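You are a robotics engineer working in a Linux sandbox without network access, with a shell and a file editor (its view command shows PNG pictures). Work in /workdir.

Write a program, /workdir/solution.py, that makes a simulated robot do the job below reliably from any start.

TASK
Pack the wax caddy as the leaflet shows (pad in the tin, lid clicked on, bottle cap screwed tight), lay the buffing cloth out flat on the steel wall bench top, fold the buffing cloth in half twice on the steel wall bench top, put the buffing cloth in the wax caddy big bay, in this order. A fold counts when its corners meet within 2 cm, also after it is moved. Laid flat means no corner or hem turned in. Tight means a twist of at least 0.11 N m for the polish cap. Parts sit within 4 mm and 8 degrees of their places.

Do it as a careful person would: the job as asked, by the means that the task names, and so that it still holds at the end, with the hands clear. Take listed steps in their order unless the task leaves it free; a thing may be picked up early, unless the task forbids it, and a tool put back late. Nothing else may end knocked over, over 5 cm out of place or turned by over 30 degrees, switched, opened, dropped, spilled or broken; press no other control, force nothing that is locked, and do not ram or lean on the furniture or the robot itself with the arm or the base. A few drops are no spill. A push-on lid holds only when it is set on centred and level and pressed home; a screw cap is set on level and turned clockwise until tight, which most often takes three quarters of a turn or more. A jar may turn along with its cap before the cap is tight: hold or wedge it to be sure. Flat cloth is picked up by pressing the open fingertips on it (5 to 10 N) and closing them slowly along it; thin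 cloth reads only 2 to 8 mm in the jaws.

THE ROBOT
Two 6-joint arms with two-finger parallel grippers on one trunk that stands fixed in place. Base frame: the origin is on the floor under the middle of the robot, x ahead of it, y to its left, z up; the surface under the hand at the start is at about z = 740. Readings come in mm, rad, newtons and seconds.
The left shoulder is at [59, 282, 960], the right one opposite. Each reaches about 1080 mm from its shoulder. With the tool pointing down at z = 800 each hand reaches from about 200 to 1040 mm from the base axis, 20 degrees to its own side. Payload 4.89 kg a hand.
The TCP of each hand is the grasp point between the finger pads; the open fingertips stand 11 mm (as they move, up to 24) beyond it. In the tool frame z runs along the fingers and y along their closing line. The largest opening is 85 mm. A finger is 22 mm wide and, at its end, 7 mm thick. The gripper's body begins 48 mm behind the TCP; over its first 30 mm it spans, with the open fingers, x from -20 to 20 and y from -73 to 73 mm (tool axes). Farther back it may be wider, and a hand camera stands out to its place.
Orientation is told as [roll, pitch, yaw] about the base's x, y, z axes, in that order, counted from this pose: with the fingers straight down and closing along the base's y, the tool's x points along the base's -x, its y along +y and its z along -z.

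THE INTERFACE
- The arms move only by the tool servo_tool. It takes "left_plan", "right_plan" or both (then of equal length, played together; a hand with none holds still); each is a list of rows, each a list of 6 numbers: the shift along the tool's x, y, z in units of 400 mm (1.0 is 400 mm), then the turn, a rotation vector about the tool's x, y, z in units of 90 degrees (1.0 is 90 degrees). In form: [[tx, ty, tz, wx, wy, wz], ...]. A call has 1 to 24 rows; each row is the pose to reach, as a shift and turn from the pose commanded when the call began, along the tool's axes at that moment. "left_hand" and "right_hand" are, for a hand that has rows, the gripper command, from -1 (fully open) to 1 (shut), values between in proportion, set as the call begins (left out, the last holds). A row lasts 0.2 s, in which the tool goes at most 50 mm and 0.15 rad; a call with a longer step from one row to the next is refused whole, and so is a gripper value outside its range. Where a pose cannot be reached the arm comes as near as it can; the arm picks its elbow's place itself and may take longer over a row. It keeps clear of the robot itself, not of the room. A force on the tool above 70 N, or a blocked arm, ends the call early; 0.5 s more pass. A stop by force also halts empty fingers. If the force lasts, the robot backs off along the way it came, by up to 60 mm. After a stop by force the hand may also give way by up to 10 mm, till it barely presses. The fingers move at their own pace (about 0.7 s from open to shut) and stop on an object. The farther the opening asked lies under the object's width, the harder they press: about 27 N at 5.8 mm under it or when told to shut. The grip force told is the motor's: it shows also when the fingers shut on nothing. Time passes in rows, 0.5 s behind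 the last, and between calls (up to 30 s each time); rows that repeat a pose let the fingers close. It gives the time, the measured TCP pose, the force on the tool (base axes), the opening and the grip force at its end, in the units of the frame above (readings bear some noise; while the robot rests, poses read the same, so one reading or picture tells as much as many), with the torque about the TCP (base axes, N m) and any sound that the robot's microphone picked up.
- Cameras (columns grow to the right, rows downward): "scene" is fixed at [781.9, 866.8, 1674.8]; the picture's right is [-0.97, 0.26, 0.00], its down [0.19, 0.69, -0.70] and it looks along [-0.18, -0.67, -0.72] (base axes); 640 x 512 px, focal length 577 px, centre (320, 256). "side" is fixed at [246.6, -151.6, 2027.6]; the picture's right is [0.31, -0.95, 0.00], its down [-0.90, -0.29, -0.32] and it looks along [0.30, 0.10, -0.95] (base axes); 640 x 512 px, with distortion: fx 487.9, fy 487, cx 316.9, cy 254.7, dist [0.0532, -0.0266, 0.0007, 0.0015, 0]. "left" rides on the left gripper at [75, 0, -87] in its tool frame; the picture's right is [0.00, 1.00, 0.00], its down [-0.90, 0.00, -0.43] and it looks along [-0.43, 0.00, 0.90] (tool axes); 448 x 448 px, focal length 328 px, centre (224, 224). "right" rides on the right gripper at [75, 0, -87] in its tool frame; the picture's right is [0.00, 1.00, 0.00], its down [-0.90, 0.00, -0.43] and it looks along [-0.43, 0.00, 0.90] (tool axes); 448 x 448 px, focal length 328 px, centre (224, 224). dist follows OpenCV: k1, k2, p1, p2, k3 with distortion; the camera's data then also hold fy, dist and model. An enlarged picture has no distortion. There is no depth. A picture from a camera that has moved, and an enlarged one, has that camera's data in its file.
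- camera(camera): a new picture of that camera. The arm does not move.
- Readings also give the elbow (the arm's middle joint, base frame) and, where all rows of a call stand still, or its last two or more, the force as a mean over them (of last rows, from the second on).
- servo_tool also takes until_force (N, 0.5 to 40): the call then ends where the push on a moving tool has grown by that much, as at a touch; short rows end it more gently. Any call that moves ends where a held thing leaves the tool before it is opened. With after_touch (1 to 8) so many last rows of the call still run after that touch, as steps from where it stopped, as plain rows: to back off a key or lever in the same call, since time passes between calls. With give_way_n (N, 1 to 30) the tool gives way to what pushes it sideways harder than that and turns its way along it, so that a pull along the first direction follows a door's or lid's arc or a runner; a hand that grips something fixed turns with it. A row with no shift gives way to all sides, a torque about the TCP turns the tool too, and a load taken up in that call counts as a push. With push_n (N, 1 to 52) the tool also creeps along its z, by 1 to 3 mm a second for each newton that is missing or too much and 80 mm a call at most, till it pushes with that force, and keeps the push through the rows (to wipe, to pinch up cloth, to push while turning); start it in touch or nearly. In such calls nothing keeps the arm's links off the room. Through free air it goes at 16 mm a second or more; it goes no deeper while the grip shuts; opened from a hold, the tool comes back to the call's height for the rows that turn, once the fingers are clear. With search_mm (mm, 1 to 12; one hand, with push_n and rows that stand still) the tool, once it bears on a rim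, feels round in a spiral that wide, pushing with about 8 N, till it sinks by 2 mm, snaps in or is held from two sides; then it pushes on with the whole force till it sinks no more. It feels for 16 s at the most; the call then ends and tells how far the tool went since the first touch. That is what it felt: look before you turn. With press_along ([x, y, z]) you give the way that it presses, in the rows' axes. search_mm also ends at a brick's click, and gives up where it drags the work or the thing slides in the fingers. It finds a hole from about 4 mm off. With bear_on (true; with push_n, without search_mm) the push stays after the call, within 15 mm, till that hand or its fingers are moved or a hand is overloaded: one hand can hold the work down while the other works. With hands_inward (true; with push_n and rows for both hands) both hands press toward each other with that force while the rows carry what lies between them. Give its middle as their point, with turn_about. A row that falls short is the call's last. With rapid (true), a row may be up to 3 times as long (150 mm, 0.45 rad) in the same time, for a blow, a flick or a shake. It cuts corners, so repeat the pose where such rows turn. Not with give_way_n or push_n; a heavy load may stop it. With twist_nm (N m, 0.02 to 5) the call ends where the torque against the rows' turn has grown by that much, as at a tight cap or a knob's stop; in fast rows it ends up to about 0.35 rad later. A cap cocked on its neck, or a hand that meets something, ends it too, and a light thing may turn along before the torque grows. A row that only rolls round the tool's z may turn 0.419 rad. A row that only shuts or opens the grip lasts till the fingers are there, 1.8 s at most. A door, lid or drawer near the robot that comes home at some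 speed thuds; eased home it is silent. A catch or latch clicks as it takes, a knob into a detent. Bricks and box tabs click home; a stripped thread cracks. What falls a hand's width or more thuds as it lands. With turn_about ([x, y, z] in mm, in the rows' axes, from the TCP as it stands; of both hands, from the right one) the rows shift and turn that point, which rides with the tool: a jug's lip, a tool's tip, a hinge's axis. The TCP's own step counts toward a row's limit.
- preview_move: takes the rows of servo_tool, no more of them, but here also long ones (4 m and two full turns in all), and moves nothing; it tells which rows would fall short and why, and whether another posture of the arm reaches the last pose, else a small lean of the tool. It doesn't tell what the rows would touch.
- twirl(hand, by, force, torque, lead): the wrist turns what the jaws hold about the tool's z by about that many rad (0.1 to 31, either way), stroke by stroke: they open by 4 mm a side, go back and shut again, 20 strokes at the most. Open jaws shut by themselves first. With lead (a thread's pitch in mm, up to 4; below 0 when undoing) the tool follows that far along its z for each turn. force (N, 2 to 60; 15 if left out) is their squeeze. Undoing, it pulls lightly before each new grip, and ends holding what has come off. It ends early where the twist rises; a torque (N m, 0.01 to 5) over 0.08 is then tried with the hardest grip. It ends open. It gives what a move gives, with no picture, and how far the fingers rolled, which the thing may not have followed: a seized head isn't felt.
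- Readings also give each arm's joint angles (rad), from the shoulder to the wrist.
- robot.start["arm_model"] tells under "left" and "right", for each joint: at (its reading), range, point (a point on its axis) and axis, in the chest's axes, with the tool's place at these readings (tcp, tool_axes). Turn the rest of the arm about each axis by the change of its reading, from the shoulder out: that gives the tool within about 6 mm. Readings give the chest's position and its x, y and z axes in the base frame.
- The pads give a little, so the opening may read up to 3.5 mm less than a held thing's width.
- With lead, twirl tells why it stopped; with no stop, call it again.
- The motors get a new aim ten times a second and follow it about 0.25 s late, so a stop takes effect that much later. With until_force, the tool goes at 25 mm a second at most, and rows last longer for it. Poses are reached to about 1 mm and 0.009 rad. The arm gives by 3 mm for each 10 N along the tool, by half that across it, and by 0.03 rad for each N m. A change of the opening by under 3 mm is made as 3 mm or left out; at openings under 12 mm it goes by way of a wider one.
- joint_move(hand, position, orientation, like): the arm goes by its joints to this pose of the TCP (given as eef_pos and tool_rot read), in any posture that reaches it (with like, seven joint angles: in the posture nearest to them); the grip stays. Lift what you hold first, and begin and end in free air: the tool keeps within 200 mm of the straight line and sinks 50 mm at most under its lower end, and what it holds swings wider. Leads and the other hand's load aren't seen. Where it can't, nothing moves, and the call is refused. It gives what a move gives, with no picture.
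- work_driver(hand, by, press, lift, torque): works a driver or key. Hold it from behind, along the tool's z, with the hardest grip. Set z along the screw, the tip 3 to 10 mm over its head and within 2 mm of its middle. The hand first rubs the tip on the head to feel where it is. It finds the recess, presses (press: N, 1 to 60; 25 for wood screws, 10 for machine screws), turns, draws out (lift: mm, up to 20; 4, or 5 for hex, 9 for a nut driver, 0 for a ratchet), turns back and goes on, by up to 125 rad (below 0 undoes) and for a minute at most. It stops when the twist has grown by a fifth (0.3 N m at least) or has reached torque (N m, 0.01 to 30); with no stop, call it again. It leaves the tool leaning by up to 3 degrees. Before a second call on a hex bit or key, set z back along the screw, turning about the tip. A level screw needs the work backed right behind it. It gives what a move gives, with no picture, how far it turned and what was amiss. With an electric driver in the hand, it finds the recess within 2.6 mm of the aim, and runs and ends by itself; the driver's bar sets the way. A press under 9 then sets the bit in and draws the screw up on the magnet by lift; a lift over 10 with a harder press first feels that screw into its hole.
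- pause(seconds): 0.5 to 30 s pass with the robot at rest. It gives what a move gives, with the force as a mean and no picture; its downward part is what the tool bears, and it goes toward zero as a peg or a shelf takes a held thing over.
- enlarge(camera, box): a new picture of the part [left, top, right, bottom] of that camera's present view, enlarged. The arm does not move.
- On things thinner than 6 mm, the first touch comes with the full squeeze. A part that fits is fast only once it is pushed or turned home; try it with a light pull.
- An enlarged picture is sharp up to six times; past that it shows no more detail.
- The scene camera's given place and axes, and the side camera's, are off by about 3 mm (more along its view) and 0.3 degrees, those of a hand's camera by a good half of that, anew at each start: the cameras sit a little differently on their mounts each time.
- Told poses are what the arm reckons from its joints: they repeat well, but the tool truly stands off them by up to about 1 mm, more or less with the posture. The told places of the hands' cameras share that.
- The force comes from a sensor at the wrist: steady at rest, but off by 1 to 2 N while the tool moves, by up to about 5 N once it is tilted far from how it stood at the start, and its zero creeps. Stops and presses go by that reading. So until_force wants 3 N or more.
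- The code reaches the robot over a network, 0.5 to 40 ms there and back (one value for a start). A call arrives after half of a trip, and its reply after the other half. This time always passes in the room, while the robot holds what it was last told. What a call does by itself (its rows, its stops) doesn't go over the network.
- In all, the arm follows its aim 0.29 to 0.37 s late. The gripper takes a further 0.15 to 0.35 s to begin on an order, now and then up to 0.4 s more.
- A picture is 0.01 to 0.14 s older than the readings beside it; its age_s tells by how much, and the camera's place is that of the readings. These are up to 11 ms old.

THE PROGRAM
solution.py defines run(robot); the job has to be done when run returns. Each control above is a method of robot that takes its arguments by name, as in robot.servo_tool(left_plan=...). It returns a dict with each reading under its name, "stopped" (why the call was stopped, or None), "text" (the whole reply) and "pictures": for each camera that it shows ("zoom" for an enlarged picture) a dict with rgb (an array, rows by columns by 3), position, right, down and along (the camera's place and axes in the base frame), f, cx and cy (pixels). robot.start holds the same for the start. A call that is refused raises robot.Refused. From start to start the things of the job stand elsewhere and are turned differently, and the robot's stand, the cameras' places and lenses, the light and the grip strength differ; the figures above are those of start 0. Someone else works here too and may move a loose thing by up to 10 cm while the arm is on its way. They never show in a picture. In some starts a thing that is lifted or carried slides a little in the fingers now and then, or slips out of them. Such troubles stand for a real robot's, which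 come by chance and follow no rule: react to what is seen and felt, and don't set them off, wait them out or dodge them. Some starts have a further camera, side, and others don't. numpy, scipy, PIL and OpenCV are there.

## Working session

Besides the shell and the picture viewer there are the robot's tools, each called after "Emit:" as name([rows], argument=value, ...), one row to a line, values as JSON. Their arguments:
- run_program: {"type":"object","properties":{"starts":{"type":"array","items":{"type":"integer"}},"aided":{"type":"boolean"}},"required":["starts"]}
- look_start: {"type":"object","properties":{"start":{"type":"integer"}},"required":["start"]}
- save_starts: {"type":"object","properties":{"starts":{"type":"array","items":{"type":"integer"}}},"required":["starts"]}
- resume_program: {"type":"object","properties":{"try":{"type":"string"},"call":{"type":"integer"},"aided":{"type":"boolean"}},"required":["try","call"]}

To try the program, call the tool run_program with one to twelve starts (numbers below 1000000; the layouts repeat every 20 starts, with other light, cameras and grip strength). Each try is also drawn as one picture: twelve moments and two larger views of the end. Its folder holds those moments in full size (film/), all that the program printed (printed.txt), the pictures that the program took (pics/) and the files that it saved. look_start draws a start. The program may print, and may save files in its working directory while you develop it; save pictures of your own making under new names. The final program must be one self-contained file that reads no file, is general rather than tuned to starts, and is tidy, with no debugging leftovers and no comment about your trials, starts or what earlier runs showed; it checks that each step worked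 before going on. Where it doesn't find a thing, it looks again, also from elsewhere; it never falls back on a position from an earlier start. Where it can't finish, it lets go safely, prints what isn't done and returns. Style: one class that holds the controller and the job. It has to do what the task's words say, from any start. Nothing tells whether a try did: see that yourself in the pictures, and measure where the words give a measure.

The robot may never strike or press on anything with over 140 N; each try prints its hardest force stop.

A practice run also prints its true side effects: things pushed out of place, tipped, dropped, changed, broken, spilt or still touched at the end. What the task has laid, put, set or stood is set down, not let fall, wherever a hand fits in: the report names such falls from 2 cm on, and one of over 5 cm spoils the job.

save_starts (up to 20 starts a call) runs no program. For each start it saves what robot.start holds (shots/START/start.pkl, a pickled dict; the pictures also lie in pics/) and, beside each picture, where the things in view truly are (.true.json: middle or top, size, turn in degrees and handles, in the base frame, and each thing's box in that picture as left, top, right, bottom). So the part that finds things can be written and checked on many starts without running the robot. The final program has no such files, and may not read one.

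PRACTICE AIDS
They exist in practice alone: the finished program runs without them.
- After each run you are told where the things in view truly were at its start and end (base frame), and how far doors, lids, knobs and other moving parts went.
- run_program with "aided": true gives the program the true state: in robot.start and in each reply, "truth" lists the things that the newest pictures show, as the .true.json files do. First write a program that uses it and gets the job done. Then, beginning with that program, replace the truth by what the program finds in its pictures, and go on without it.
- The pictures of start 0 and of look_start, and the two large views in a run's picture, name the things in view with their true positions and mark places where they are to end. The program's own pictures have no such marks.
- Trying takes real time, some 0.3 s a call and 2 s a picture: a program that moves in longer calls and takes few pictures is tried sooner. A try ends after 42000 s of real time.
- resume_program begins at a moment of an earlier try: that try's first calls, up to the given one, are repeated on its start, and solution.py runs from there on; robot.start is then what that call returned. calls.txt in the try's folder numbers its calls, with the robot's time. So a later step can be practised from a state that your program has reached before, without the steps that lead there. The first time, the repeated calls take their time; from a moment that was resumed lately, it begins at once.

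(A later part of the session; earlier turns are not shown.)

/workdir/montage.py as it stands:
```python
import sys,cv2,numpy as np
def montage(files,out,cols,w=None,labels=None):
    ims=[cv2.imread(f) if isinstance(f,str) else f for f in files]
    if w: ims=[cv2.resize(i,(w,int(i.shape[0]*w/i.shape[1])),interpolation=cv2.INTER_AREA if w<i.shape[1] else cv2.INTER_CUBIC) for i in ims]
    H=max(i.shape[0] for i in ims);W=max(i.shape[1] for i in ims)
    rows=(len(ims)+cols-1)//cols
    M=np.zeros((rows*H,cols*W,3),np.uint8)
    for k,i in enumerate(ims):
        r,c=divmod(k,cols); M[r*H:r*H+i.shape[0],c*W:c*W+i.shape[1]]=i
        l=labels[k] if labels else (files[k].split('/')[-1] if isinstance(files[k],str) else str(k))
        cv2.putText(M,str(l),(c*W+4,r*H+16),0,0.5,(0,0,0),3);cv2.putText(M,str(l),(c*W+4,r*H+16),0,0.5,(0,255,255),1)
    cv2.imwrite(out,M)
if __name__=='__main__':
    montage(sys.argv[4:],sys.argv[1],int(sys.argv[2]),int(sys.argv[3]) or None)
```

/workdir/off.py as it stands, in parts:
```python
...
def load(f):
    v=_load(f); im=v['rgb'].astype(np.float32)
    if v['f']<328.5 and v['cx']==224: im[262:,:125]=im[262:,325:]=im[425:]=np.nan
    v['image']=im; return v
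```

```bash
cd /workdir; cat src/10_motion.py src/20_camera.py src/50_outline.py
```

```text
class WaxKitJob:
    """Controller and job. A pose is [x, y, z, roll, pitch, yaw] in the base frame (mm, rad)."""

    def __init__(self, robot):
        self.robot = robot
        self.state = dict(robot.start)
        self.loose = {}
        self.packed = []
        self.caddy = {}
        self.leaflet = None
        self.cloth = None
        self.work = None
        self.rounds = 0
        self.lens_error = {hand: np.zeros(2) for hand in HANDS}

    # ------------------------------------------------------------------ readings

    def note(self, reply):
        self.state.update(reply)
        return reply

    def pose(self, hand):
        """The measured pose, its yaw counted within the range of the last joint."""
        roll, pitch, yaw = self.state[hand + "_tool_rot"]
        joints = self.state[hand + "_joint angles"]
        roughly = SIDE[hand] * (joints[-1] - joints[0])
        return np.array([*self.state[hand + "_eef_pos"], roll, pitch, roughly + self.wrap(yaw - roughly)])

    def fingertips(self, hand):
        pose = self.pose(hand)
        return pose[:3] + self.tip(0) * self.axes(pose)[:, 2]

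    def force(self, hand):
        return np.array(self.state[hand + "_contact_force"])

    def opening(self, hand):
        return self.state[hand + "_opening"]

    # ------------------------------------------------------------------ geometry

    @staticmethod
    def wrap(angle, period=2 * np.pi):
        return (angle + period / 2) % period - period / 2

    @staticmethod
    def unit(vector):
        return np.asarray(vector, float) / max(np.linalg.norm(vector), 1e-9)

    @staticmethod
    def turned(vectors, angle):
        return np.asarray(vectors, float) @ [[np.cos(angle), np.sin(angle)], [-np.sin(angle), np.cos(angle)]]

    @staticmethod
    def bearing(vector):
        return np.arctan2(vector[1], vector[0])

    @staticmethod
    def axes(pose):
        return Rotation.from_euler("xyz", pose[3:]).as_matrix() @ DOWN

    @staticmethod
    def at(xy, z, yaw):
        return np.array([xy[0], xy[1], z, 0.0, 0.0, yaw])

    @staticmethod
    def tip(opening):
        """How far the fingertips stand beyond the TCP at this opening."""
        return 24.3 - 57.15 + np.sqrt(57.15 ** 2 - (opening / 2 - 6) ** 2)

    @staticmethod
    def heading(hand, xy):
        """The yaw at which the last joint is in the middle of its range when the hand is at xy."""
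        ray = np.asarray(xy[:2]) - ARM_BASE[hand]
        return np.arctan2(ray[1], ray[0]) + SIDE[hand] * np.arcsin(min(1.0, 134 / np.linalg.norm(ray)))

    @staticmethod
    def stretch(hand, xy):
        return np.linalg.norm(np.asarray(xy[:2]) - ARM_BASE[hand])

    # -------------------------------------------------------------------- motion

    def play(self, tracks, grips=None, **options):
        """Runs equally long lists of poses, one for each hand that moves."""
        for hand, width in (grips or {}).items():
            options[hand + "_hand"] = float(np.clip(1 - width / 42.5, -1, 1))
        done, total = 0, len(next(iter(tracks.values())))
        while True:
            starts = {hand: self.pose(hand) for hand in tracks}
            count = min(24, total - done)
            while count > 1 and any(abs(t[done + count - 1][5] - starts[h][5]) > 3.0 for h, t in tracks.items()):
                count -= 1
            for hand, track in tracks.items():
                back = self.axes(starts[hand]).T
                options[hand + "_plan"] = [
                    [*map(float, back @ (pose[:3] - starts[hand][:3]) / 400),
                     *map(float, Rotation.from_matrix(back @ self.axes(pose)).as_rotvec() / QUARTER)]
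                    for pose in track[done:done + count]]
            reply = self.note(self.robot.servo_tool(**options))
            done += count
            if done == total or reply["stopped"]:
                return reply
            tracks = self.bridged(tracks, done, options.get("rapid", False))
            total = len(next(iter(tracks.values())))

    def bridged(self, tracks, done, rapid):
        """The tracks with rows added where a hand lags too far behind its next row."""
        rows = self.between({h: self.pose(h) for h in tracks}, {h: t[done] for h, t in tracks.items()},
                            140 if rapid else 48, 0.42 if rapid else 0.14)
        return {hand: track[:done] + rows[hand] + track[done + 1:] for hand, track in tracks.items()}

    @staticmethod
    def between(starts, ends, step, turn):
        count = max(max(np.linalg.norm((ends[h] - starts[h])[:3]) / step,
                        np.linalg.norm((ends[h] - starts[h])[3:]) / turn) for h in starts)
        count = max(1, int(np.ceil(count)))
        return {h: list(np.linspace(starts[h], ends[h], count + 1)[1:]) for h in starts}

    def follow(self, paths, step=45.0, turn=0.14, hold=0, grips=None, **options):
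        """Moves one or both hands through their waypoints in straight lines."""
        tracks = {hand: [] for hand in paths}
        last = {hand: self.pose(hand) for hand in paths}
        for index in range(max(map(len, paths.values()))):
            ends = {hand: np.array(path[min(index, len(path) - 1)], float) for hand, path in paths.items()}
            for hand, rows in self.between(last, ends, step, turn).items():
                tracks[hand] += rows
            last = ends
        return self.play({h: t + [t[-1]] * hold for h, t in tracks.items()}, grips, **options)

    def move(self, hand, *poses, grip=None, **options):
        return self.follow({hand: poses}, grips=None if grip is None else {hand: grip}, **options)

    def fly(self, paths, grips=None):
        """A brisk move of empty hands through free air."""
        return self.follow(paths, step=90.0, turn=0.36, hold=1, grips=grips, rapid=True)

    def stand(self, grips, rows=1, **options):
        """Sets the grip of hands that stand still."""
        return self.play({hand: [self.pose(hand)] * rows for hand in grips}, grips, **options)

    def raised(self, hand, z):
        pose = self.pose(hand)
        pose[2] = max(pose[2], z)
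        return pose

    def detour(self, hand, goal, z):
        """Waypoints up to height z, round the leaflet and on to the goal."""
        start = self.raised(hand, z)
        over = np.array([*goal[:2], max(z, goal[2]), *goal[3:]])
        way = [start, over, goal]
        if self.leaflet is not None and abs(start[1] - goal[1]) > 30:
            front, (right, left) = self.leaflet[:, 0].min() - 75, self.leaflet[:, 1]
            if min(start[1], goal[1]) < left + 100 and max(start[1], goal[1]) > right - 100:
                way[1:1] = [np.array([min(pose[0], front), *pose[1:]]) for pose in (start, over)]
        kept = [self.pose(hand)]
        for pose in way[:-1]:
            if min(np.abs(pose - other).max() for other in (kept[-1], goal)) > 3:
                kept.append(pose)
        return kept[1:] + [goal]

    def travel(self, hand, goal, grip=None):
        """Takes an empty hand over everything that stands on the bench."""
        self.fly({hand: self.detour(hand, goal, 890)}, None if grip is None else {hand: grip})

    def park(self, hand):
        goal = self.at(PARKED[hand], 1040, 0.0)
        if np.linalg.norm((self.pose(hand) - goal)[:3]) > 20:
            self.travel(hand, goal)

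    # ------------------------------------------------------------------- cameras

    def picture(self, hand, around=None, half=None):
        """A hand camera's whole view, the open fingers blanked; or half (mm) each side of a point, enlarged."""
        if around is None:
            pic = self.note(self.robot.camera(camera=hand))["pictures"][hand]
            image = pic["rgb"].astype(np.float32)
            image[262:, :125] = image[262:, 325:] = image[425:] = np.nan
            return {**pic, "image": image}
        pose = self.pose(hand)
        axes = self.axes(pose)
        lens = {"position": pose[:3] + axes @ LENS, "right": axes[:, 1], "down": axes @ [-0.902, 0, -0.431],
                "along": axes @ [-0.431, 0, 0.902], "f": 328, "cx": 224, "cy": 224}
        size = np.clip(half * 328 / ((np.asarray(around) - lens["position"]) @ lens["along"]), 38, 223)
        middle = np.clip(self.project(lens, around), size, 448 - size)
        box = [int(round(edge)) for edge in (*(middle - size), *(middle + size))]
        pic = self.note(self.robot.enlarge(camera=hand, box=box))["pictures"]["zoom"]
        return {**pic, "image": pic["rgb"].astype(np.float32)}

    def eye(self, xy, height, offset=(0, 0), yaw=0.0):
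        """The pose in which the camera, so high over the bench and so far aside, sees xy clear of the fingers."""
        pose = np.array([0, 0, 0, -np.arctan2(offset[1], height), 0.235 + np.arctan2(offset[0], height), yaw])
        pose[:3] = [*(xy + self.turned(offset, yaw)), TABLE + height] - self.axes(pose) @ LENS
        return pose

    def overhead(self, xy, z, yaw):
        """The upright pose in which the camera stands over a point of the level z."""
        return self.at(xy + self.turned([LENS[0] - 10, 0], yaw), z + 190 + LENS[2], yaw)

    @staticmethod
    def project(pic, points):
        """Pixel coordinates (column, row) of points of the base frame."""
        ray = np.asarray(points, float) - pic["position"]
        depth = np.maximum(ray @ pic["along"], 1e-3)
        return np.stack([pic["cx"] + pic["f"] * (ray @ pic["right"]) / depth,
                         pic["cy"] + pic["f"] * (ray @ pic["down"]) / depth], -1) - 0.5

    @staticmethod
    def grid(low, high, pitch):
        return np.moveaxis(np.mgrid[low[0]:high[0]:pitch, low[1]:high[1]:pitch], 0, -1)

    def sample(self, pic, points, z):
        """The colours at these points of the level z; NaN where the picture does not show them."""
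        pixels = self.project(pic, np.concatenate([points, np.full((*points.shape[:-1], 1), z)], -1))
        return cv2.remap(pic["image"], pixels.astype(np.float32), None, cv2.INTER_LINEAR, borderValue=[np.nan] * 3)

    @staticmethod
    def tint(colours, name):
        """How clearly colours are of this kind: 0.5 is the border, 0 and 1 are sure."""
        red, green, blue = np.moveaxis(colours, -1, 0)
        top = np.maximum(np.maximum(red, green), blue) + 10
        excess = {
            "yellow": lambda: np.minimum(np.minimum(red, green) - blue - 0.18 * top, green - 0.7 * red) / top,
            "orange": lambda: np.minimum(red - blue - 0.45 * top, 0.75 * red - green) / top,
            "green": lambda: (green - np.maximum(red, blue)) / top - 0.08,
            "blue": lambda: np.minimum(blue - red - 0.2 * top, green - red) / top,
            "purple": lambda: (np.minimum(red, blue) - green) * 3 / (red + green + blue + 30) - 0.17,
            "bluish": lambda: (blue - red) / top + 0.02,
            "dark": lambda: np.minimum((150 - top) / 400, np.minimum(red - green, red - blue) / top + 0.15),
            "white": lambda: np.minimum((top - 125) / 400, np.minimum(red, blue) / top - 0.54),
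        }[name]()
        return np.clip(0.5 + 5 * excess, 0, 1)

    @staticmethod
    def mean_seen(layers, fewest=1):
        """The mean over the views that show a point; 0 where too few of them do."""
        seen = np.isfinite(layers).sum(0)
        return np.nansum(layers, 0) / np.maximum(seen, 1) * (seen >= fewest)

    @staticmethod
    def outline(mask):
        """The border of the largest patch of a mask, as array indices."""
        borders = cv2.findContours(mask.astype(np.uint8), cv2.RETR_EXTERNAL, cv2.CHAIN_APPROX_NONE)[0]
        return max(borders, key=cv2.contourArea)[:, 0, ::-1] if borders else np.zeros((0, 2), int)

    # ----------------------------------------------------------- seeing the cloth

    def trace(self, views, middle, half):
        """The cloth's outline, anticlockwise in steps of 1 mm, and its height, from the shift between views."""
        points = self.grid(middle - half, middle + half, 1.0)
        tints = np.array([self.tint(cv2.GaussianBlur(self.sample(pic, points, TABLE + 1), (0, 0), 0.8), "purple")
                          for pic in views])
        merged = self.mean_seen(tints)
        cells = self.outline(merged > 0.5).astype(float)
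        if len(cells) < 200:
            raise Unfinished("the cloth was lost from view")
        if cv2.contourArea(cells.astype(np.float32), True) < 0:
            cells = cells[::-1]
        cells = ndimage.gaussian_filter1d(cells, 1.2, axis=0, mode="wrap")
        run = np.cumsum(np.linalg.norm(cells - np.roll(cells, 1, 0), axis=1))
        cells = np.stack([np.interp(np.arange(run[-1]), run, column, period=run[-1]) for column in cells.T], -1)
        outward = self.turned(np.roll(cells, -3, 0) - np.roll(cells, 3, 0), -QUARTER)
        outward /= np.linalg.norm(outward, axis=1, keepdims=True) + 1e-6
        cells += 0.5 * outward
        shifts, slants = [], []
        for pic, tint in zip(views, tints):
            mask = np.zeros(merged.shape, np.uint8)
            cv2.fillPoly(mask, [self.outline(np.where(np.isnan(tint), merged, tint) > 0.5)[:, ::-1].copy()], 1)
            depth = cv2.distanceTransform(mask, cv2.DIST_L2, 5) - cv2.distanceTransform(1 - mask, cv2.DIST_L2, 5)
            shifts.append(ndimage.map_coordinates(cv2.GaussianBlur(depth, (0, 0), 1), cells.T, order=1))
            slants.append(((points[0, 0] + cells - pic["position"][:2]) * outward).sum(1) / (pic["position"][2] - TABLE))
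        slants = np.array(slants) - np.mean(slants, 0)
        heights = (np.array(shifts) * slants).sum(0) / ((slants ** 2).sum(0) + 1e-6)
        return points[0, 0] + cells, heights - np.clip(np.percentile(heights, 15), -3, 2)

    def corners(self, heights):
        """The points of the outline; doubt is small where it is square, sharp and low, as a free corner is."""
        border, count = self.cloth, len(self.cloth)
        ahead, behind = np.roll(border, -14, 0) - border, border - np.roll(border, 14, 0)
        bend = self.wrap(self.bearing(ahead.T) - self.bearing(behind.T))
        found = []
        for index in np.nonzero((bend == ndimage.maximum_filter1d(bend, 41, mode="wrap")) & (bend > 0.5))[0]:
            legs = [border[(index + side * np.arange(5, 26)) % count] for side in (1, -1)]
            ways = [self.unit(leg[11:].mean(0) - leg[:10].mean(0)) for leg in legs]
            crooked = max(np.std(leg @ self.turned(way, QUARTER)) for leg, way in zip(legs, ways))
            angle = self.wrap(self.bearing(ways[1]) - self.bearing(ways[0]) - QUARTER)
            inward = self.turned(ways[0], (angle + QUARTER) / 2)
            doubt = abs(angle) / 0.35 + crooked / 1.5 + self.bulk(heights, index)
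            found.append(Corner(border[index] - 1.5 * inward, ways, inward, index, doubt))
        return found

    @staticmethod
    def bulk(heights, index):
        """A measure of how high the outline stands round one of its points."""
        near, far = (np.clip(heights.take(index + np.arange(-span, span + 1), mode="wrap"), 0, 20).mean()
                     for span in (12, 40))
        return near / 3 + far / 8

    def share(self):
        """How much of the cloth's area its outline holds."""
        return cv2.contourArea(self.cloth.astype(np.float32)) / CLOTH ** 2

    def lies_flat(self, corners):
        """Tells whether the outline is the whole square, with four free corners and no dent in a hem."""
        best = sorted(sorted(corners, key=lambda corner: corner.doubt)[:4], key=lambda corner: corner.index)
        if len(best) < 4 or max(corner.doubt for corner in best) > 3.2 or self.share() < 0.975:
            return False
        square = np.array([corner.xy for corner in best], np.float32)
        dent = max(cv2.pointPolygonTest(square, tuple(xy), True) for xy in self.cloth[::4])
        self.log("flat?", round(dent, 1), np.linalg.norm(square - np.roll(square, 1, 0), axis=1))  # dev
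        return dent < 8 and np.linalg.norm(square - np.roll(square, 1, 0), axis=1).min() > CLOTH - 15

    def spot_cloth(self, hand, around, half):
        """Looks down on where the cloth should be, or searches the bench; gives the picture and its middle."""
        for _ in range(4):
            self.fly({hand: self.detour(hand, self.eye(around, 520), 900),
                      OTHER[hand]: self.detour(OTHER[hand], self.at(PARKED[OTHER[hand]], 1040, 0.0), 900)}, {hand: 85})
            pic = self.picture(hand, [*around, TABLE], half)
            found = self.find_heap([pic])
            if not found:
                self.survey([])
            middle = (self.cloth.min(0) + self.cloth.max(0)) / 2
            if found and np.abs(self.cloth - around).max() < half - 15:
                return pic, middle
            around, half = middle, 310
        raise Unfinished("the cloth could not be seen as a whole")

    def view_cloth(self, around):
        """Traces the cloth from above and from four sides; gives the heights along its outline."""
        pic, middle = self.spot_cloth("left", around, 310)
        views = [pic]
        for offset in ((-190, 0), (0, -190), (190, 0), (0, 190)):
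            self.fly({"left": [self.eye(middle, 410, offset)]})
            views.append(self.picture("left", [*middle, TABLE], 250))
        self.cloth, heights = self.trace(views, middle, 270)
        return heights

    def gauge(self, hand, around, half):
        """Measures the flat or folded cloth: the middles of its left, near, right and far side, and its size.

        The two views are half a turn apart, so that the camera's own error cancels."""
        middles, sizes = [], []
        for yaw in (QUARTER, -QUARTER):
            self.fly({hand: self.detour(hand, self.eye(around, 200 + 1.5 * half, yaw=yaw), 900),
                      OTHER[hand]: self.detour(OTHER[hand], self.at(PARKED[OTHER[hand]], 1040, 0.0), 900)}, {hand: 85})
            self.note(self.robot.pause(seconds=0.5))
            pic = self.picture(hand, [*around, TABLE], half)
            if not self.find_heap([pic]):
                return None, np.zeros(2)
            self.cloth = self.trace([pic], around, half)[0]
            angle = self.wrap(np.radians(cv2.minAreaRect(self.cloth.astype(np.float32))[2]), QUARTER)
            square = self.turned(self.cloth, -angle)
            tips = square[(square @ DIAGONALS.T).argmax(0)]
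            halves = (tips + np.roll(tips, -1, 0)) / 2
            middles.append(self.cloth[np.linalg.norm(square - halves[:, None], axis=2).argmin(1)])
            sizes.append(np.ptp(square, axis=0))
        self.gauged(middles, sizes)  # dev
        return np.mean(middles, 0), np.mean(sizes, 0)

    def outermost(self, pic, around, way):
        """The corner of the lying cloth that is near around and points this way, or None."""
        points = self.grid(around - 35, around + 35, 0.7)
        purple = cv2.blur(np.nan_to_num(self.tint(self.sample(pic, points, TABLE + 2), "purple")), (3, 3)) > 0.5
        if purple.mean() < 0.02:
            return None
        corner = points[purple][(points[purple] @ way).argmax()]
        return corner if np.abs(corner - around).max() < 32 else None
```

```bash
cd /workdir; cat src/dev.py exps/cloth.py; for s in 69 74; do echo == $s; grep -A8 'fold1 laid' runs/044_start$s/log.txt | cut -c1-400; done
```

```text
import time, json
TRUE={'tin':'paste wax tin','pad':'applicator pad','lid':'wax tin lid','bottle':'polish bottle','cap':'polish cap','brush':'detail brush'}
class Dev(WaxKitJob):
    def __init__(s, robot):
        super().__init__(robot); s.T0=time.time(); s.f=open('log.txt','a'); s.T={}; s.n=0; s.tag='x'; s.note(robot.start)
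        if 'left_eef_pos' not in s.state: s.note(robot.pause(seconds=.5))
    def note(s,r):
        for t in r.get('truth') or []: s.T[t['name']]=t
        return super().note(r)
    def log(s,*a):
        np.set_printoptions(precision=1,suppress=True,linewidth=250)
        print('[%4.0f %5.1f]'%(time.time()-s.T0,s.state['t']),*a,file=s.f,flush=True)
    def truth(s,name):
        for t in s.state.get('truth') or []:
            if t['name']==TRUE.get(name,name): return t
    def say(s,tag,hands=HANDS):
        st=s.state
        s.log(tag,*[f"| {h[0]} {st[h+'_eef_pos']} F{st[h+'_contact_force']} o{st[h+'_opening']} g{st[h+'_grip_force']}" for h in hands],(st['stopped'] or '')[:70],[l for l in st['text'].split('\n') if 'heard' in l] or '')
    def picture(s,hand,around=None,half=None):
        import inspect
        pic=super().picture(hand,around,half); s.n+=1
        fr=inspect.stack()[1]; 
        for fr in inspect.stack()[1:]:
            if not fr.function.startswith('<'): break
        name='p%03d_%s_%s'%(s.n,fr.function,str(fr.frame.f_locals.get('name','')).replace(' ',''))
        d={k:(v.tolist() if isinstance(v,np.ndarray) else v) for k,v in pic.items() if k not in('rgb','image')}
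        d.update(truth=s.state.get('truth'),cloth=s.truth('buffing cloth'),known=s.T,hand=hand,pose=s.pose(hand).tolist(),opening=s.opening(hand),t=s.state['t'],around=None if around is None else [float(v) for v in around])
        cv2.imwrite(name+'.png',pic['rgb'][:,:,::-1]); json.dump(d,open(name+'.json','w')); return pic
    def true_at(s,name):
        t=s.truth(name.replace('filled ','')); return t and (t['centre'],t['tilt'])
    def in_hand(s,hand,name): return ''
    def own(s):
        c=s.T.get('buffing cloth'); return None if c is None else np.array(c['own_corners'])
    def viewed(s,corners):
        c=s.T.get('buffing cloth')
        if c is None: s.log('VIEW %.3f'%s.share(),sorted(round(float(k.doubt),1) for k in corners)[:5]); return
        O=s.own(); f=lambda k:(lambda d:'%.1f%s'%(k.doubt,'T%d'%d.argmin() if d.min()<9 else ''))(np.linalg.norm(O[:,:2]-k.xy,axis=1))
        s.log('VIEW p%d %.3f'%(s.n-4,s.share()),c['lies_open'],c['top_z'],' '.join(f(k) for k in sorted(corners,key=lambda k:k.doubt)[:5]),O.astype(int).tolist())
    def gauged(s,middles,sizes):
        O=s.own()
        if O is None: s.log('GAUGE',np.mean(sizes,0)); return
        s.log('GAUGE p%d'%(s.n-1),'size',np.mean(sizes,0),'spread %.0f'%np.linalg.norm(O-O[:,None],axis=2).max(),O.astype(int).tolist(),'mid',np.mean(middles,0).round(1).tolist(),'diff',np.mean(middles[0]-middles[1],0))
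    LEEWAY=14
    def report(s):
        O=s.own()
        if O is not None and s.truth('buffing cloth'): s.log('   true',O.round(1).tolist(),s.T['buffing cloth']['top_z'])
    def short(s,poses):
        for h,p in poses.items():
            e=np.linalg.norm((s.pose(h)-p)[:3]); a=np.abs((s.pose(h)-p)[3:]).max()
            if e>3 or a>.05: s.log('  SHORT',h,round(e),round(a,2),p.round(1),s.state['stopped'])
    def peek(s,name):
        p=s.pose('left'); s.picture('left',p[:3]+s.axes(p)@[0,0,25],80); s.say(name); s.report()
    def sweep(s):
        s.survey([]); by=s.caddy['bay'][1]+335
        for i,n in enumerate(['bottle','brush','tin','lid','pad','cap']):
            if n in s.packed or TRUE[n] not in s.T: continue
            t=s.T[TRUE[n]]; p=t['centre']; d=t['size'][0]; z=max(747,740+t['size'][2]-25)+s.tip(d); h='left' if p[1]>60 else 'right'
            if p[1]<by-215 and p[0]>s.caddy['bay'][0]-110: continue
            s.park(OTHER[h]); s.travel(h,s.at(p,880,0),d+22); s.move(h,s.at(p,z,0)); s.stand({h:0})
            q=[420+30*i,by+700] if h=='left' else [330,by-680]
            s.fly({h:[s.at(p,900,0),s.at(q,900,0)]}); s.stand({h:85})
        s.loose={}; s.log('swept')
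ROUNDS=11
class DevQ(Dev):
    def hoist(self, corner, inset):
        opts=[]
        for sense in (1,-1):
            on=corner.legs[sense<0]; xy=corner.xy+self.turned([inset,12*sense],self.bearing(on))
            for hand in HANDS:
                for sg in (1,-1):
                    yaw=self.wrap(self.bearing(on)+sg*QUARTER); opts.append((self.stretch(hand,xy)+10*self.awkward(hand,xy,yaw)+abs(yaw),hand,xy,yaw))
        _,hand,xy,yaw=min(opts,key=lambda o:o[0]); self.park(OTHER[hand])
        if not self.pinch({hand:(xy,yaw)},trial=60): return False
        self.trail(hand,corner.inward); return True
def run(robot):
    import traceback,os,re
    k=int((re.findall(r'start(\d+)',os.getcwd()) or [0])[-1]); s=(DevQ if k%2 else Dev)(robot); s.log('VAR',type(s).__name__)
    try:
        s.sweep(); s.stow_cloth(s.fold_cloth()); s.log('DONE')
    except Exception as e: s.log('FAILED',repr(e),traceback.format_exc()[-600:])
    for h in HANDS: s.park(h)
== 69
[2320 341.8] fold1 laid | l [692.1, -47.6, 776.0] F[-0.7, -2.2, 0.5] o2.8 g4.1 | r [419.9, -51.3, 775.0] F[-0.3, -1.1, 1.9] o2.8 g6.0  
[2387 346.7] STRIP heel [408.1 -51. ] near None far [709.3 103.8] hinge [712.8 -43.3]
[2387 346.7]    true [[407.0, 94.0, 741.0], [701.0, 94.0, 741.0], [705.0, 97.0, 746.0], [409.0, 97.0, 743.0]] 769.0
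[2413 350.4] REFOLD
[2443 358.7] VIEW p56 0.404 0.52 753.0 0.6 3.4 3.5T2 5.1 [[407, 94, 741], [701, 94, 741], [705, 97, 746], [409, 97, 743]]
[2443 358.7] pair 9.0 -1
[2443 358.7] SPREAD
[2443 358.7] spots {'left': (array([506.,  89.]), 90), 'right': (array([697., -13.]), 5)}
[2592 371.8] shut | l [521.0, 80.7, 766.7] F[0.0, -0.2, 6.7] o3.6 g7.6 | r [684.1, -4.5, 766.8] F[-0.6, 1.3, 7.4] o0.0 g2.6  
== 74
[1799 277.4] fold1 laid | l [630.0, -64.1, 769.6] F[-0.2, 0.2, -0.2] o2.3 g42.0 | r [356.8, -64.1, 768.9] F[3.1, 0.2, 1.2] o2.3 g41.8  
[1866 283.6] STRIP heel [344.9 -63.7] near None far [643.3  92.5] hinge [646.1 -53.2]
[1890 287.3] REFOLD
[1922 296.2] VIEW p51 0.505 0.32 805.0 1.4 2.3 3.6 4.0 [[730, 356, 741], [790, 302, 760], [607, 227, 741], [675, 401, 741]]
[1923 296.2] pair 4.6 -1
[1923 296.2] SPREAD
[1923 296.2] spots {'left': (array([380.,  83.]), 98), 'right': (array([608.,  78.]), 90)}
[2072 308.5] shut | l [393.7, 82.2, 767.7] F[0.4, -1.4, 7.0] o3.9 g8.7 | r [595.8, 79.5, 766.2] F[0.8, -0.6, 6.9] o3.1 g40.7  
[2101 310.4] trial | l [393.8, 82.7, 835.7] F[-0.5, 0.0, -0.9] o2.1 g41.3 | r [594.7, 78.4, 832.6] F[-0.1, -0.5, -0.4] o3.1 g40.5  
```

View /workdir/m1.png

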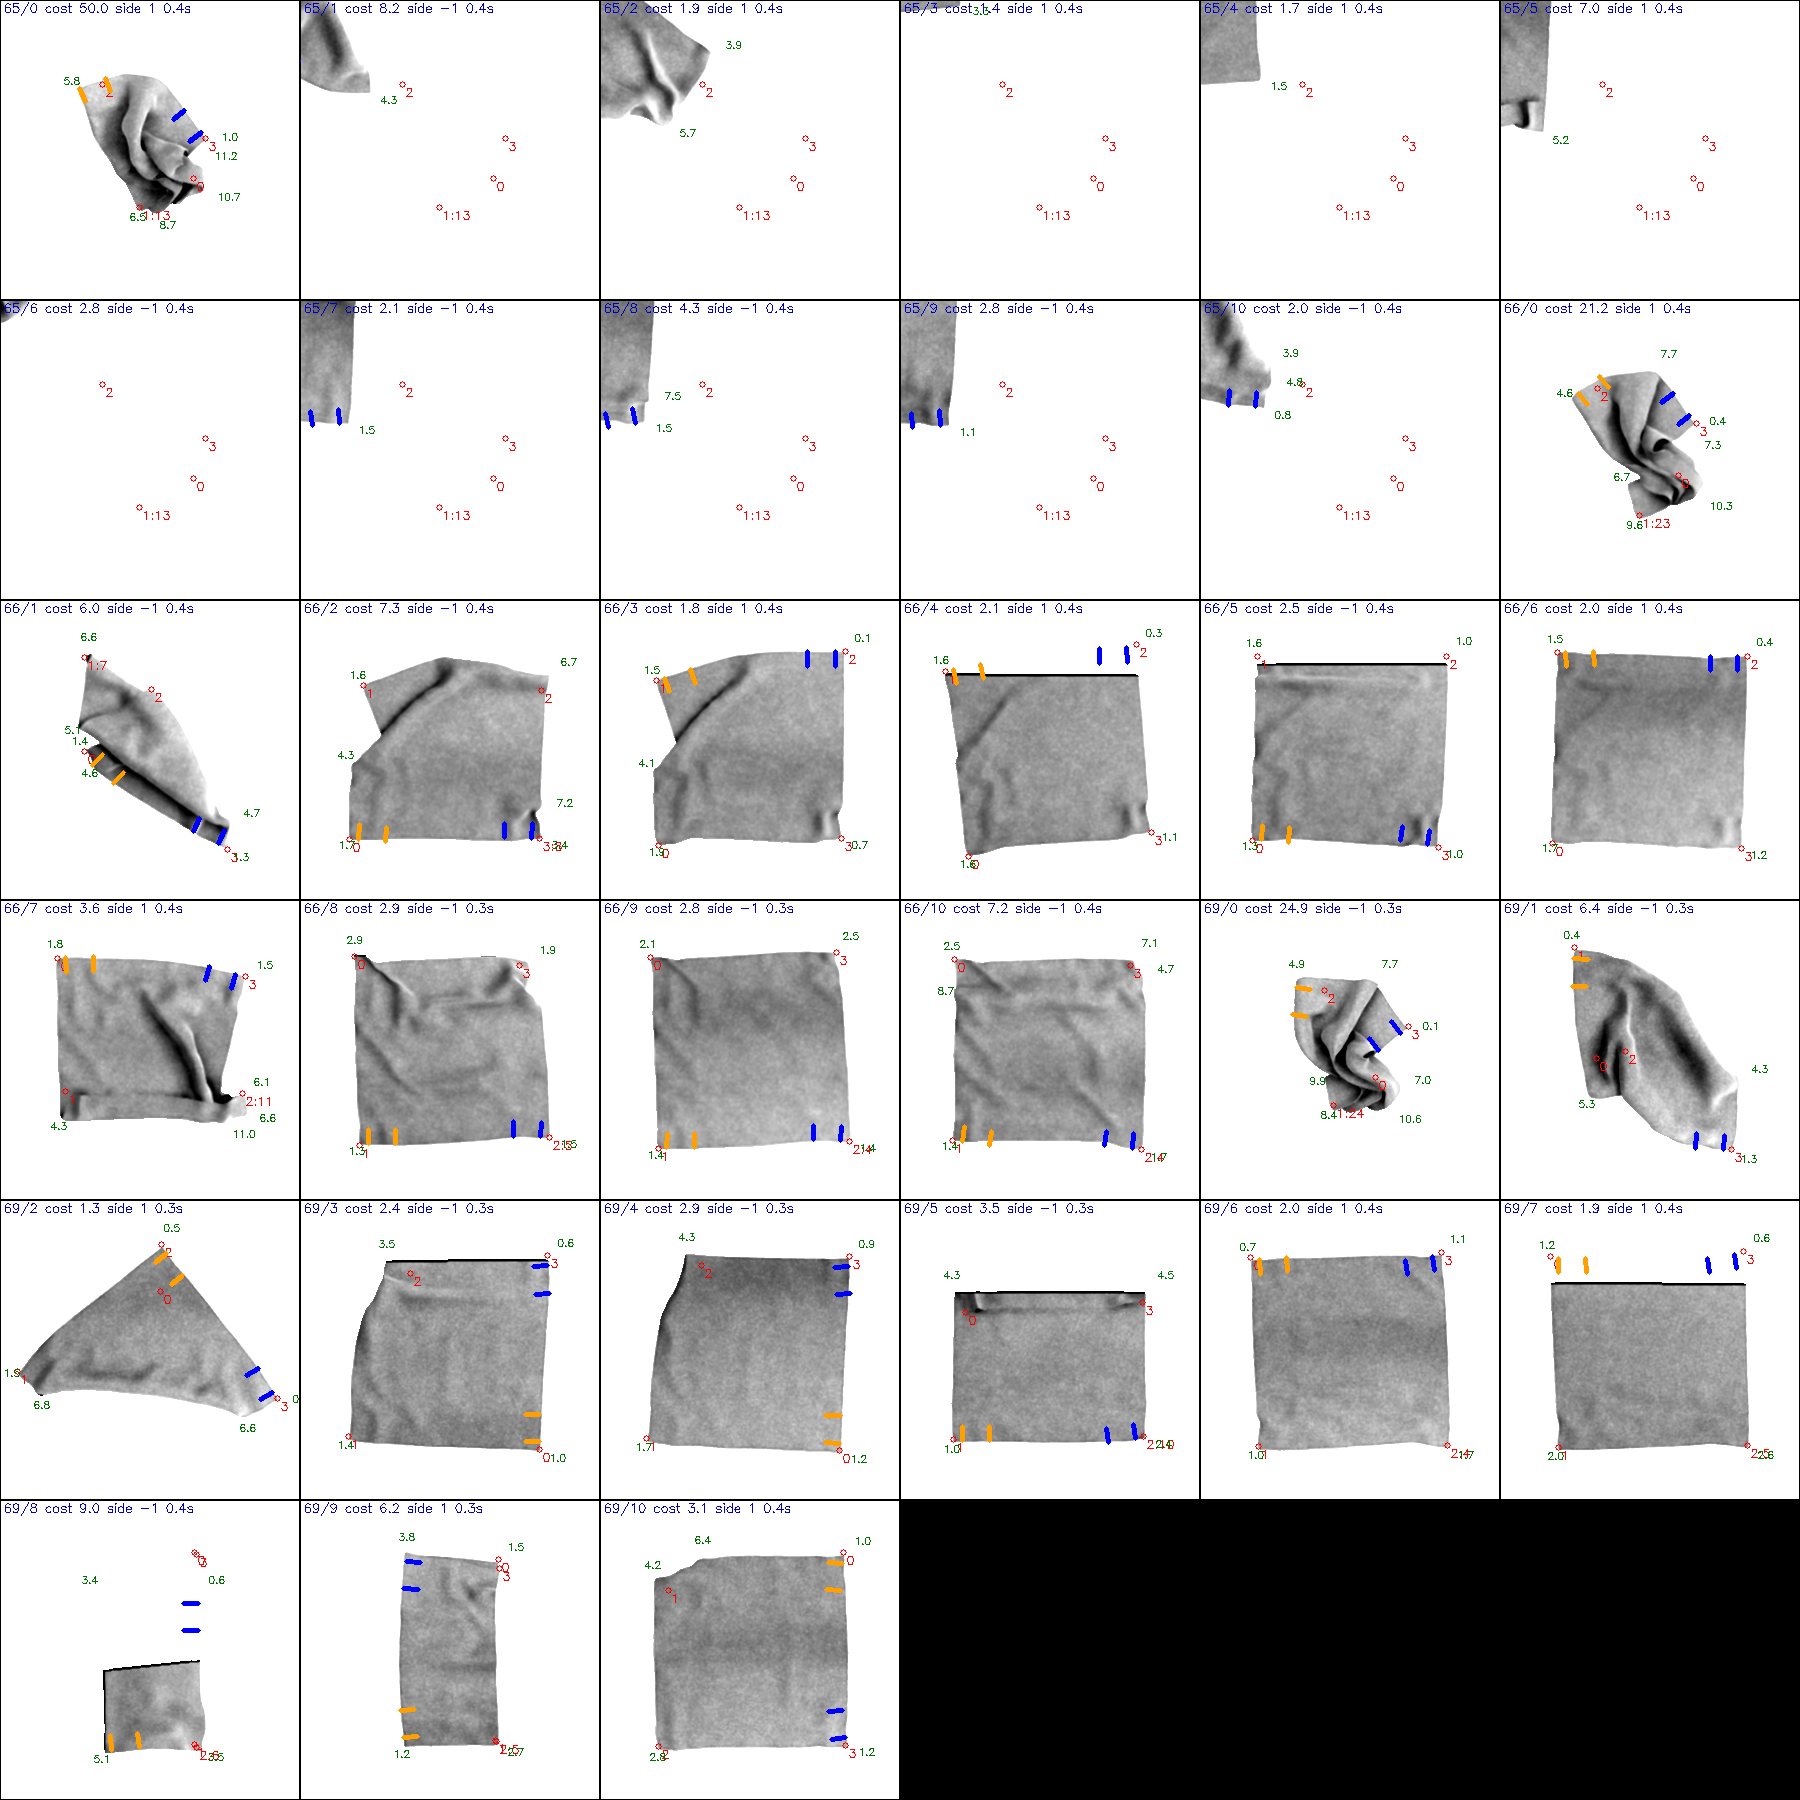

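```bash
cd /workdir; cat vh.py; cat fl.py; ls runs/044_start69 | grep -i strip; ls runs/044_start74 | grep -i strip; python3 montage.py m1.png 2 700 runs/044_start69/p*view_strip*.png runs/044_start74/p*view_strip*.png
```

```text
"""python3 vh.py run start[:a:b] ... : plan views with the hold that best_hem picks now"""
from vs import *
import pickle,os
def state(d,n):
    c=f'/tmp/vh_{d.replace("/","_")}_{n}.pkl'
    s=job(); l=[x for x in open(d+'/log.txt') if '] survey' in x][0]; v=[float(a) for a in re.findall(r'-?\d+\.?\d*',l.split('survey')[1])][:6]
    s.leaflet=np.array(v[2:]).reshape(2,2); s.caddy={k:np.array(v[:2])+[39,0]+x for k,x in CADDY.items()}
    if not os.path.exists(c):
        V=[load(glob.glob(d+'/p%03d_*.png'%(n+i))[0]) for i in range(5)]
        pickle.dump(s.trace(V,np.array(V[1]['around'][:2]),270),open(c,'wb'))
    s.cloth,h=pickle.load(open(c,'rb')); return s,h
if __name__=='__main__':
  ims=[]
  for a in sys.argv[2:]:
    k,*sl=a.split(':'); d=f'runs/{sys.argv[1]}_start{k}'; N=[int(m) for m in re.findall(r'VIEW p(\d+)',open(d+'/log.txt').read())]
    for j,n in list(enumerate(N))[slice(*[int(x) if x else None for x in sl]) if sl else slice(None)]:
        s,h=state(d,n); C=s.corners(h); t0=time.time(); cost,spots,side=s.best_hem(C,h,35,[]); dt=time.time()-t0
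        b=glob.glob(d+'/p%03d_*.png'%n)[0]; im=tile(b,f'{k}/{j} cost {cost:.1f} side {side} {dt:.1f}s'); v=load(b); m=np.array(v['known']['buffing cloth']['centre'][:2]); px=lambda xy:tuple(int(q) for q in ((xy-m+230)/460*300)[::-1])
        for c in C: cv2.putText(im,'%.1f'%c.doubt,px(c.xy-22*c.inward),0,.33,(0,110,0),1)
        for hand,(xy,yaw) in spots.items():
            for sg in (-1,1): cv2.line(im,px(xy+s.turned([-11,sg*21],yaw)),px(xy+s.turned([11,sg*21],yaw)),(255,0,0) if hand=='left' else (0,160,255),3)
        ims.append(im)
  sheet(ims)
"""python3 fl.py run starts: one line per flatten round"""
import re,sys,numpy as np
for k in sys.argv[2:]:
    out=[]
    for l in open(f'runs/{sys.argv[1]}_start{k}/log.txt'):
        x=l.split('] ',1)[-1].strip()
        if x.startswith('VAR'): print('==',k,x)
        elif x.startswith('VIEW'):
            if out: print(*out)
            out=[x.split(' [[')[0][5:]]
        elif x.startswith('spots'):
            v=[float(a) for a in re.findall(r'-?\d+\.?\d*',x)]
            out.append('D%d t%d'%(np.hypot(v[0]-v[3],v[1]-v[4]),np.degrees(np.arctan2(v[1]-v[4],v[0]-v[3]))-90) if len(v)>5 else '')
        elif re.match('shut|trial|lifted|taut',x): out.append(x.split(' |')[0].replace('shut','s').replace('trial','t').replace('lifted','l')+':'+'/'.join(re.findall(r' o([\d.]+ g\d+)',x)).replace(' ','')+(' STOP' if 'stopped' in x else ''))
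        elif re.match('pair|HOIST|HAUL|SPREAD|FLIP|blocked|trailed|flat|REFOLD|DONE|FAILED|UNTUCK|SMOOTH',x): out.append(x.split(' [')[0].split(' |')[0][:40].replace('pair ','| '))
    print(*out)
p055_view_strip_.json
p055_view_strip_.png
p050_view_strip_.json
p050_view_strip_.png
```

View /workdir/m1.png

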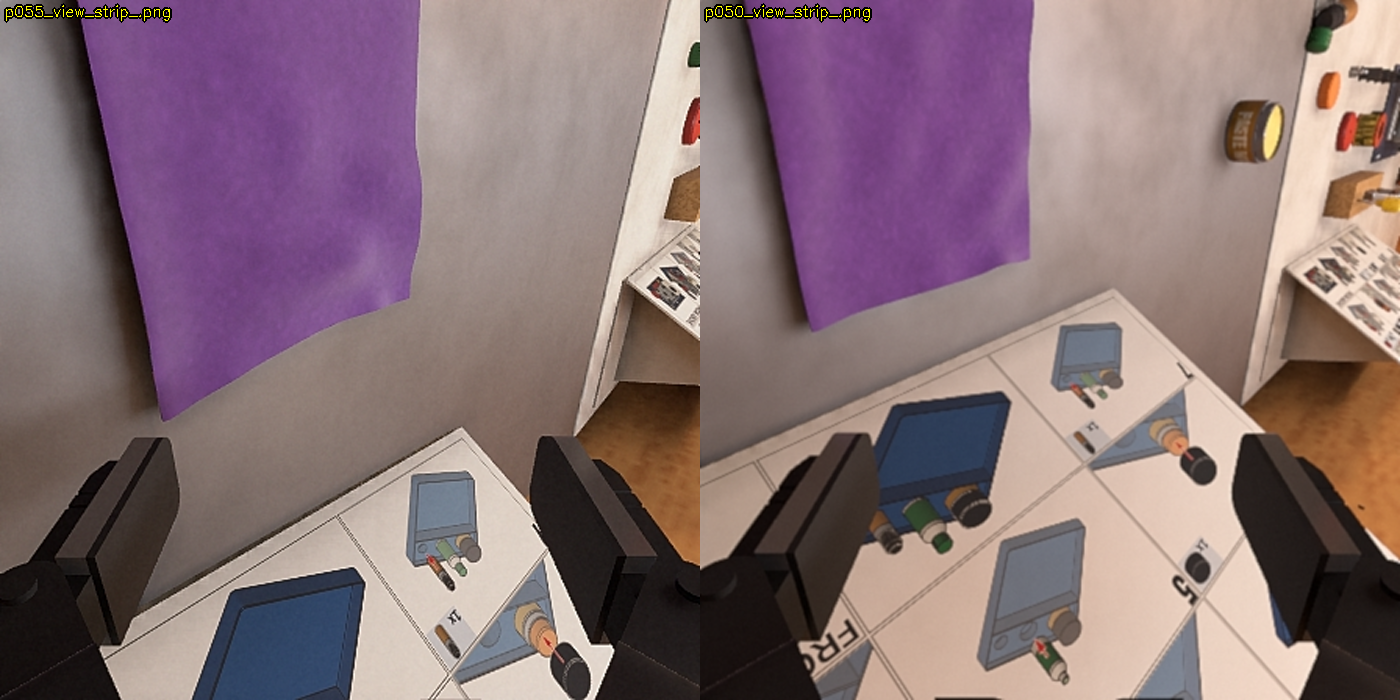

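```bash
cd /workdir; for f in runs/044_start69/p055_view_strip_.json runs/044_start74/p050_view_strip_.json; do python3 -c "
import json,sys,numpy as np
d=json.load(open('$f')); print(np.round(d['pose'],2), d['around'], d['position'], d['along'],d['f'],d['cx'],d['cy'])"; done; tail -40 runs/044_start69/calls.txt | head -5; grep -n 'fold1 laid' -B3 runs/044_start69/log.txt | cut -c1-250; ls -t exps | head -20; grep -n "eye(" exps/*.py | tail -8 | cut -c1-260; awk '$0 ~ /34[0-9]\.[0-9]/' runs/044_start69/calls.txt | cut -c1-300 | head
```

```text
[ 6.896e+02 -4.790e+01  8.320e+02  8.600e-01 -0.000e+00 -1.000e-02] [556.5689710151075, 23.296633548895585, 740.0] [613.6, -113.4, 888.9] [0.4406, 0.6794, -0.5867] 329.3 225.0 225.0
[ 6.292e+02 -7.950e+01  9.075e+02  8.600e-01 -0.000e+00 -0.000e+00] [493.3770524913748, 10.528106928634614, 740.0] [553.4, -145.8, 964.5] [0.4337, 0.6853, -0.585] 329.3 225.0 225.0
238 377.2 s enlarge
239 378.8 s servo_tool
240 378.8 s enlarge
241 380.5 s servo_tool
242 380.6 s enlarge
51-[2106 322.4] spots {'left': (array([610.,  19.]), 2), 'right': (array([338.,  10.]), 2)}
52-[2213 332.9] shut | l [610.1, 18.4, 765.5] F[1.0, 0.5, 8.1] o2.8 g4.2 | r [339.4, 10.1, 765.7] F[-0.7, 1.6, 5.9] o2.8 g5.4  
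53-[2228 334.2] trial | l [609.7, 18.8, 782.0] F[0.0, -1.1, 0.3] o2.8 g4.3 | r [338.5, 10.1, 783.5] F[-0.8, 0.9, 0.0] o2.8 g6.0  
54:[2320 341.8] fold1 laid | l [692.1, -47.6, 776.0] F[-0.7, -2.2, 0.5] o2.8 g4.1 | r [419.9, -51.3, 775.0] F[-0.3, -1.1, 1.9] o2.8 g6.0  
cloth.py
trace.py
body_trace.py
z2.py
body_z2.py
body_f1.py
flap.py
body_flap.py
base2.py
body_base2.py
base.py
body_base.py
hook.py
body_hook.py
f.py
body_f.py
heel.py
body_heel.py
square.py
head.py
exps/trace.py:12:        s.fly({hand:[s.raised(hand,900),s.eye(xy,330,(-120,0))]},{hand:85}); s.picture(hand,[*xy,742],125); report(name)
exps/trace.py:51:    s.fly({'left':[s.at(o[:2]+[200,200],950,0),s.eye(o[:2]+[130,100],380,(0,90))]},{'left':60}); s.picture('left',o+[130,80,0],190); report('fold1')
exps/v2.py:5:def eye(s,xy,dx,dy,H):
exps/v2.py:13:    s.fly({hand:[s.raised(hand,900),eye(s,xy,0,0,520)],other:[s.raised(other,900),s.at([450,380*SIDE[other]],1000,0)]},{hand:85})
exps/v2.py:17:            s.fly({hand:[eye(s,c,dx,dy,410)]}); shot(s,hand,f'{name}_{i+1}',c,half)
exps/z2.py:12:        s.fly({hand:[s.raised(hand,900),s.eye(xy,330,(-120,0))]},{hand:85}); s.picture(hand,[*xy,742],125); report(name)
exps/z2.py:51:    s.fly({'left':[s.at(o[:2]+[200,200],950,0),s.eye(o[:2]+[130,100],380,(0,90))]},{'left':60}); s.picture('left',o+[130,80,0],190); report('fold1')
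exps/zlay.py:13:        s.fly({hand:[s.raised(hand,900),s.eye(xy,330,(-120,0))]},{hand:85}); s.picture(hand,[*xy,742],125); report(name)
212 341.8 s servo_tool
213 343.3 s servo_tool
214 344.1 s servo_tool
215 345.6 s servo_tool
216 346.7 s pause
217 346.7 s enlarge
218 348.0 s servo_tool
```

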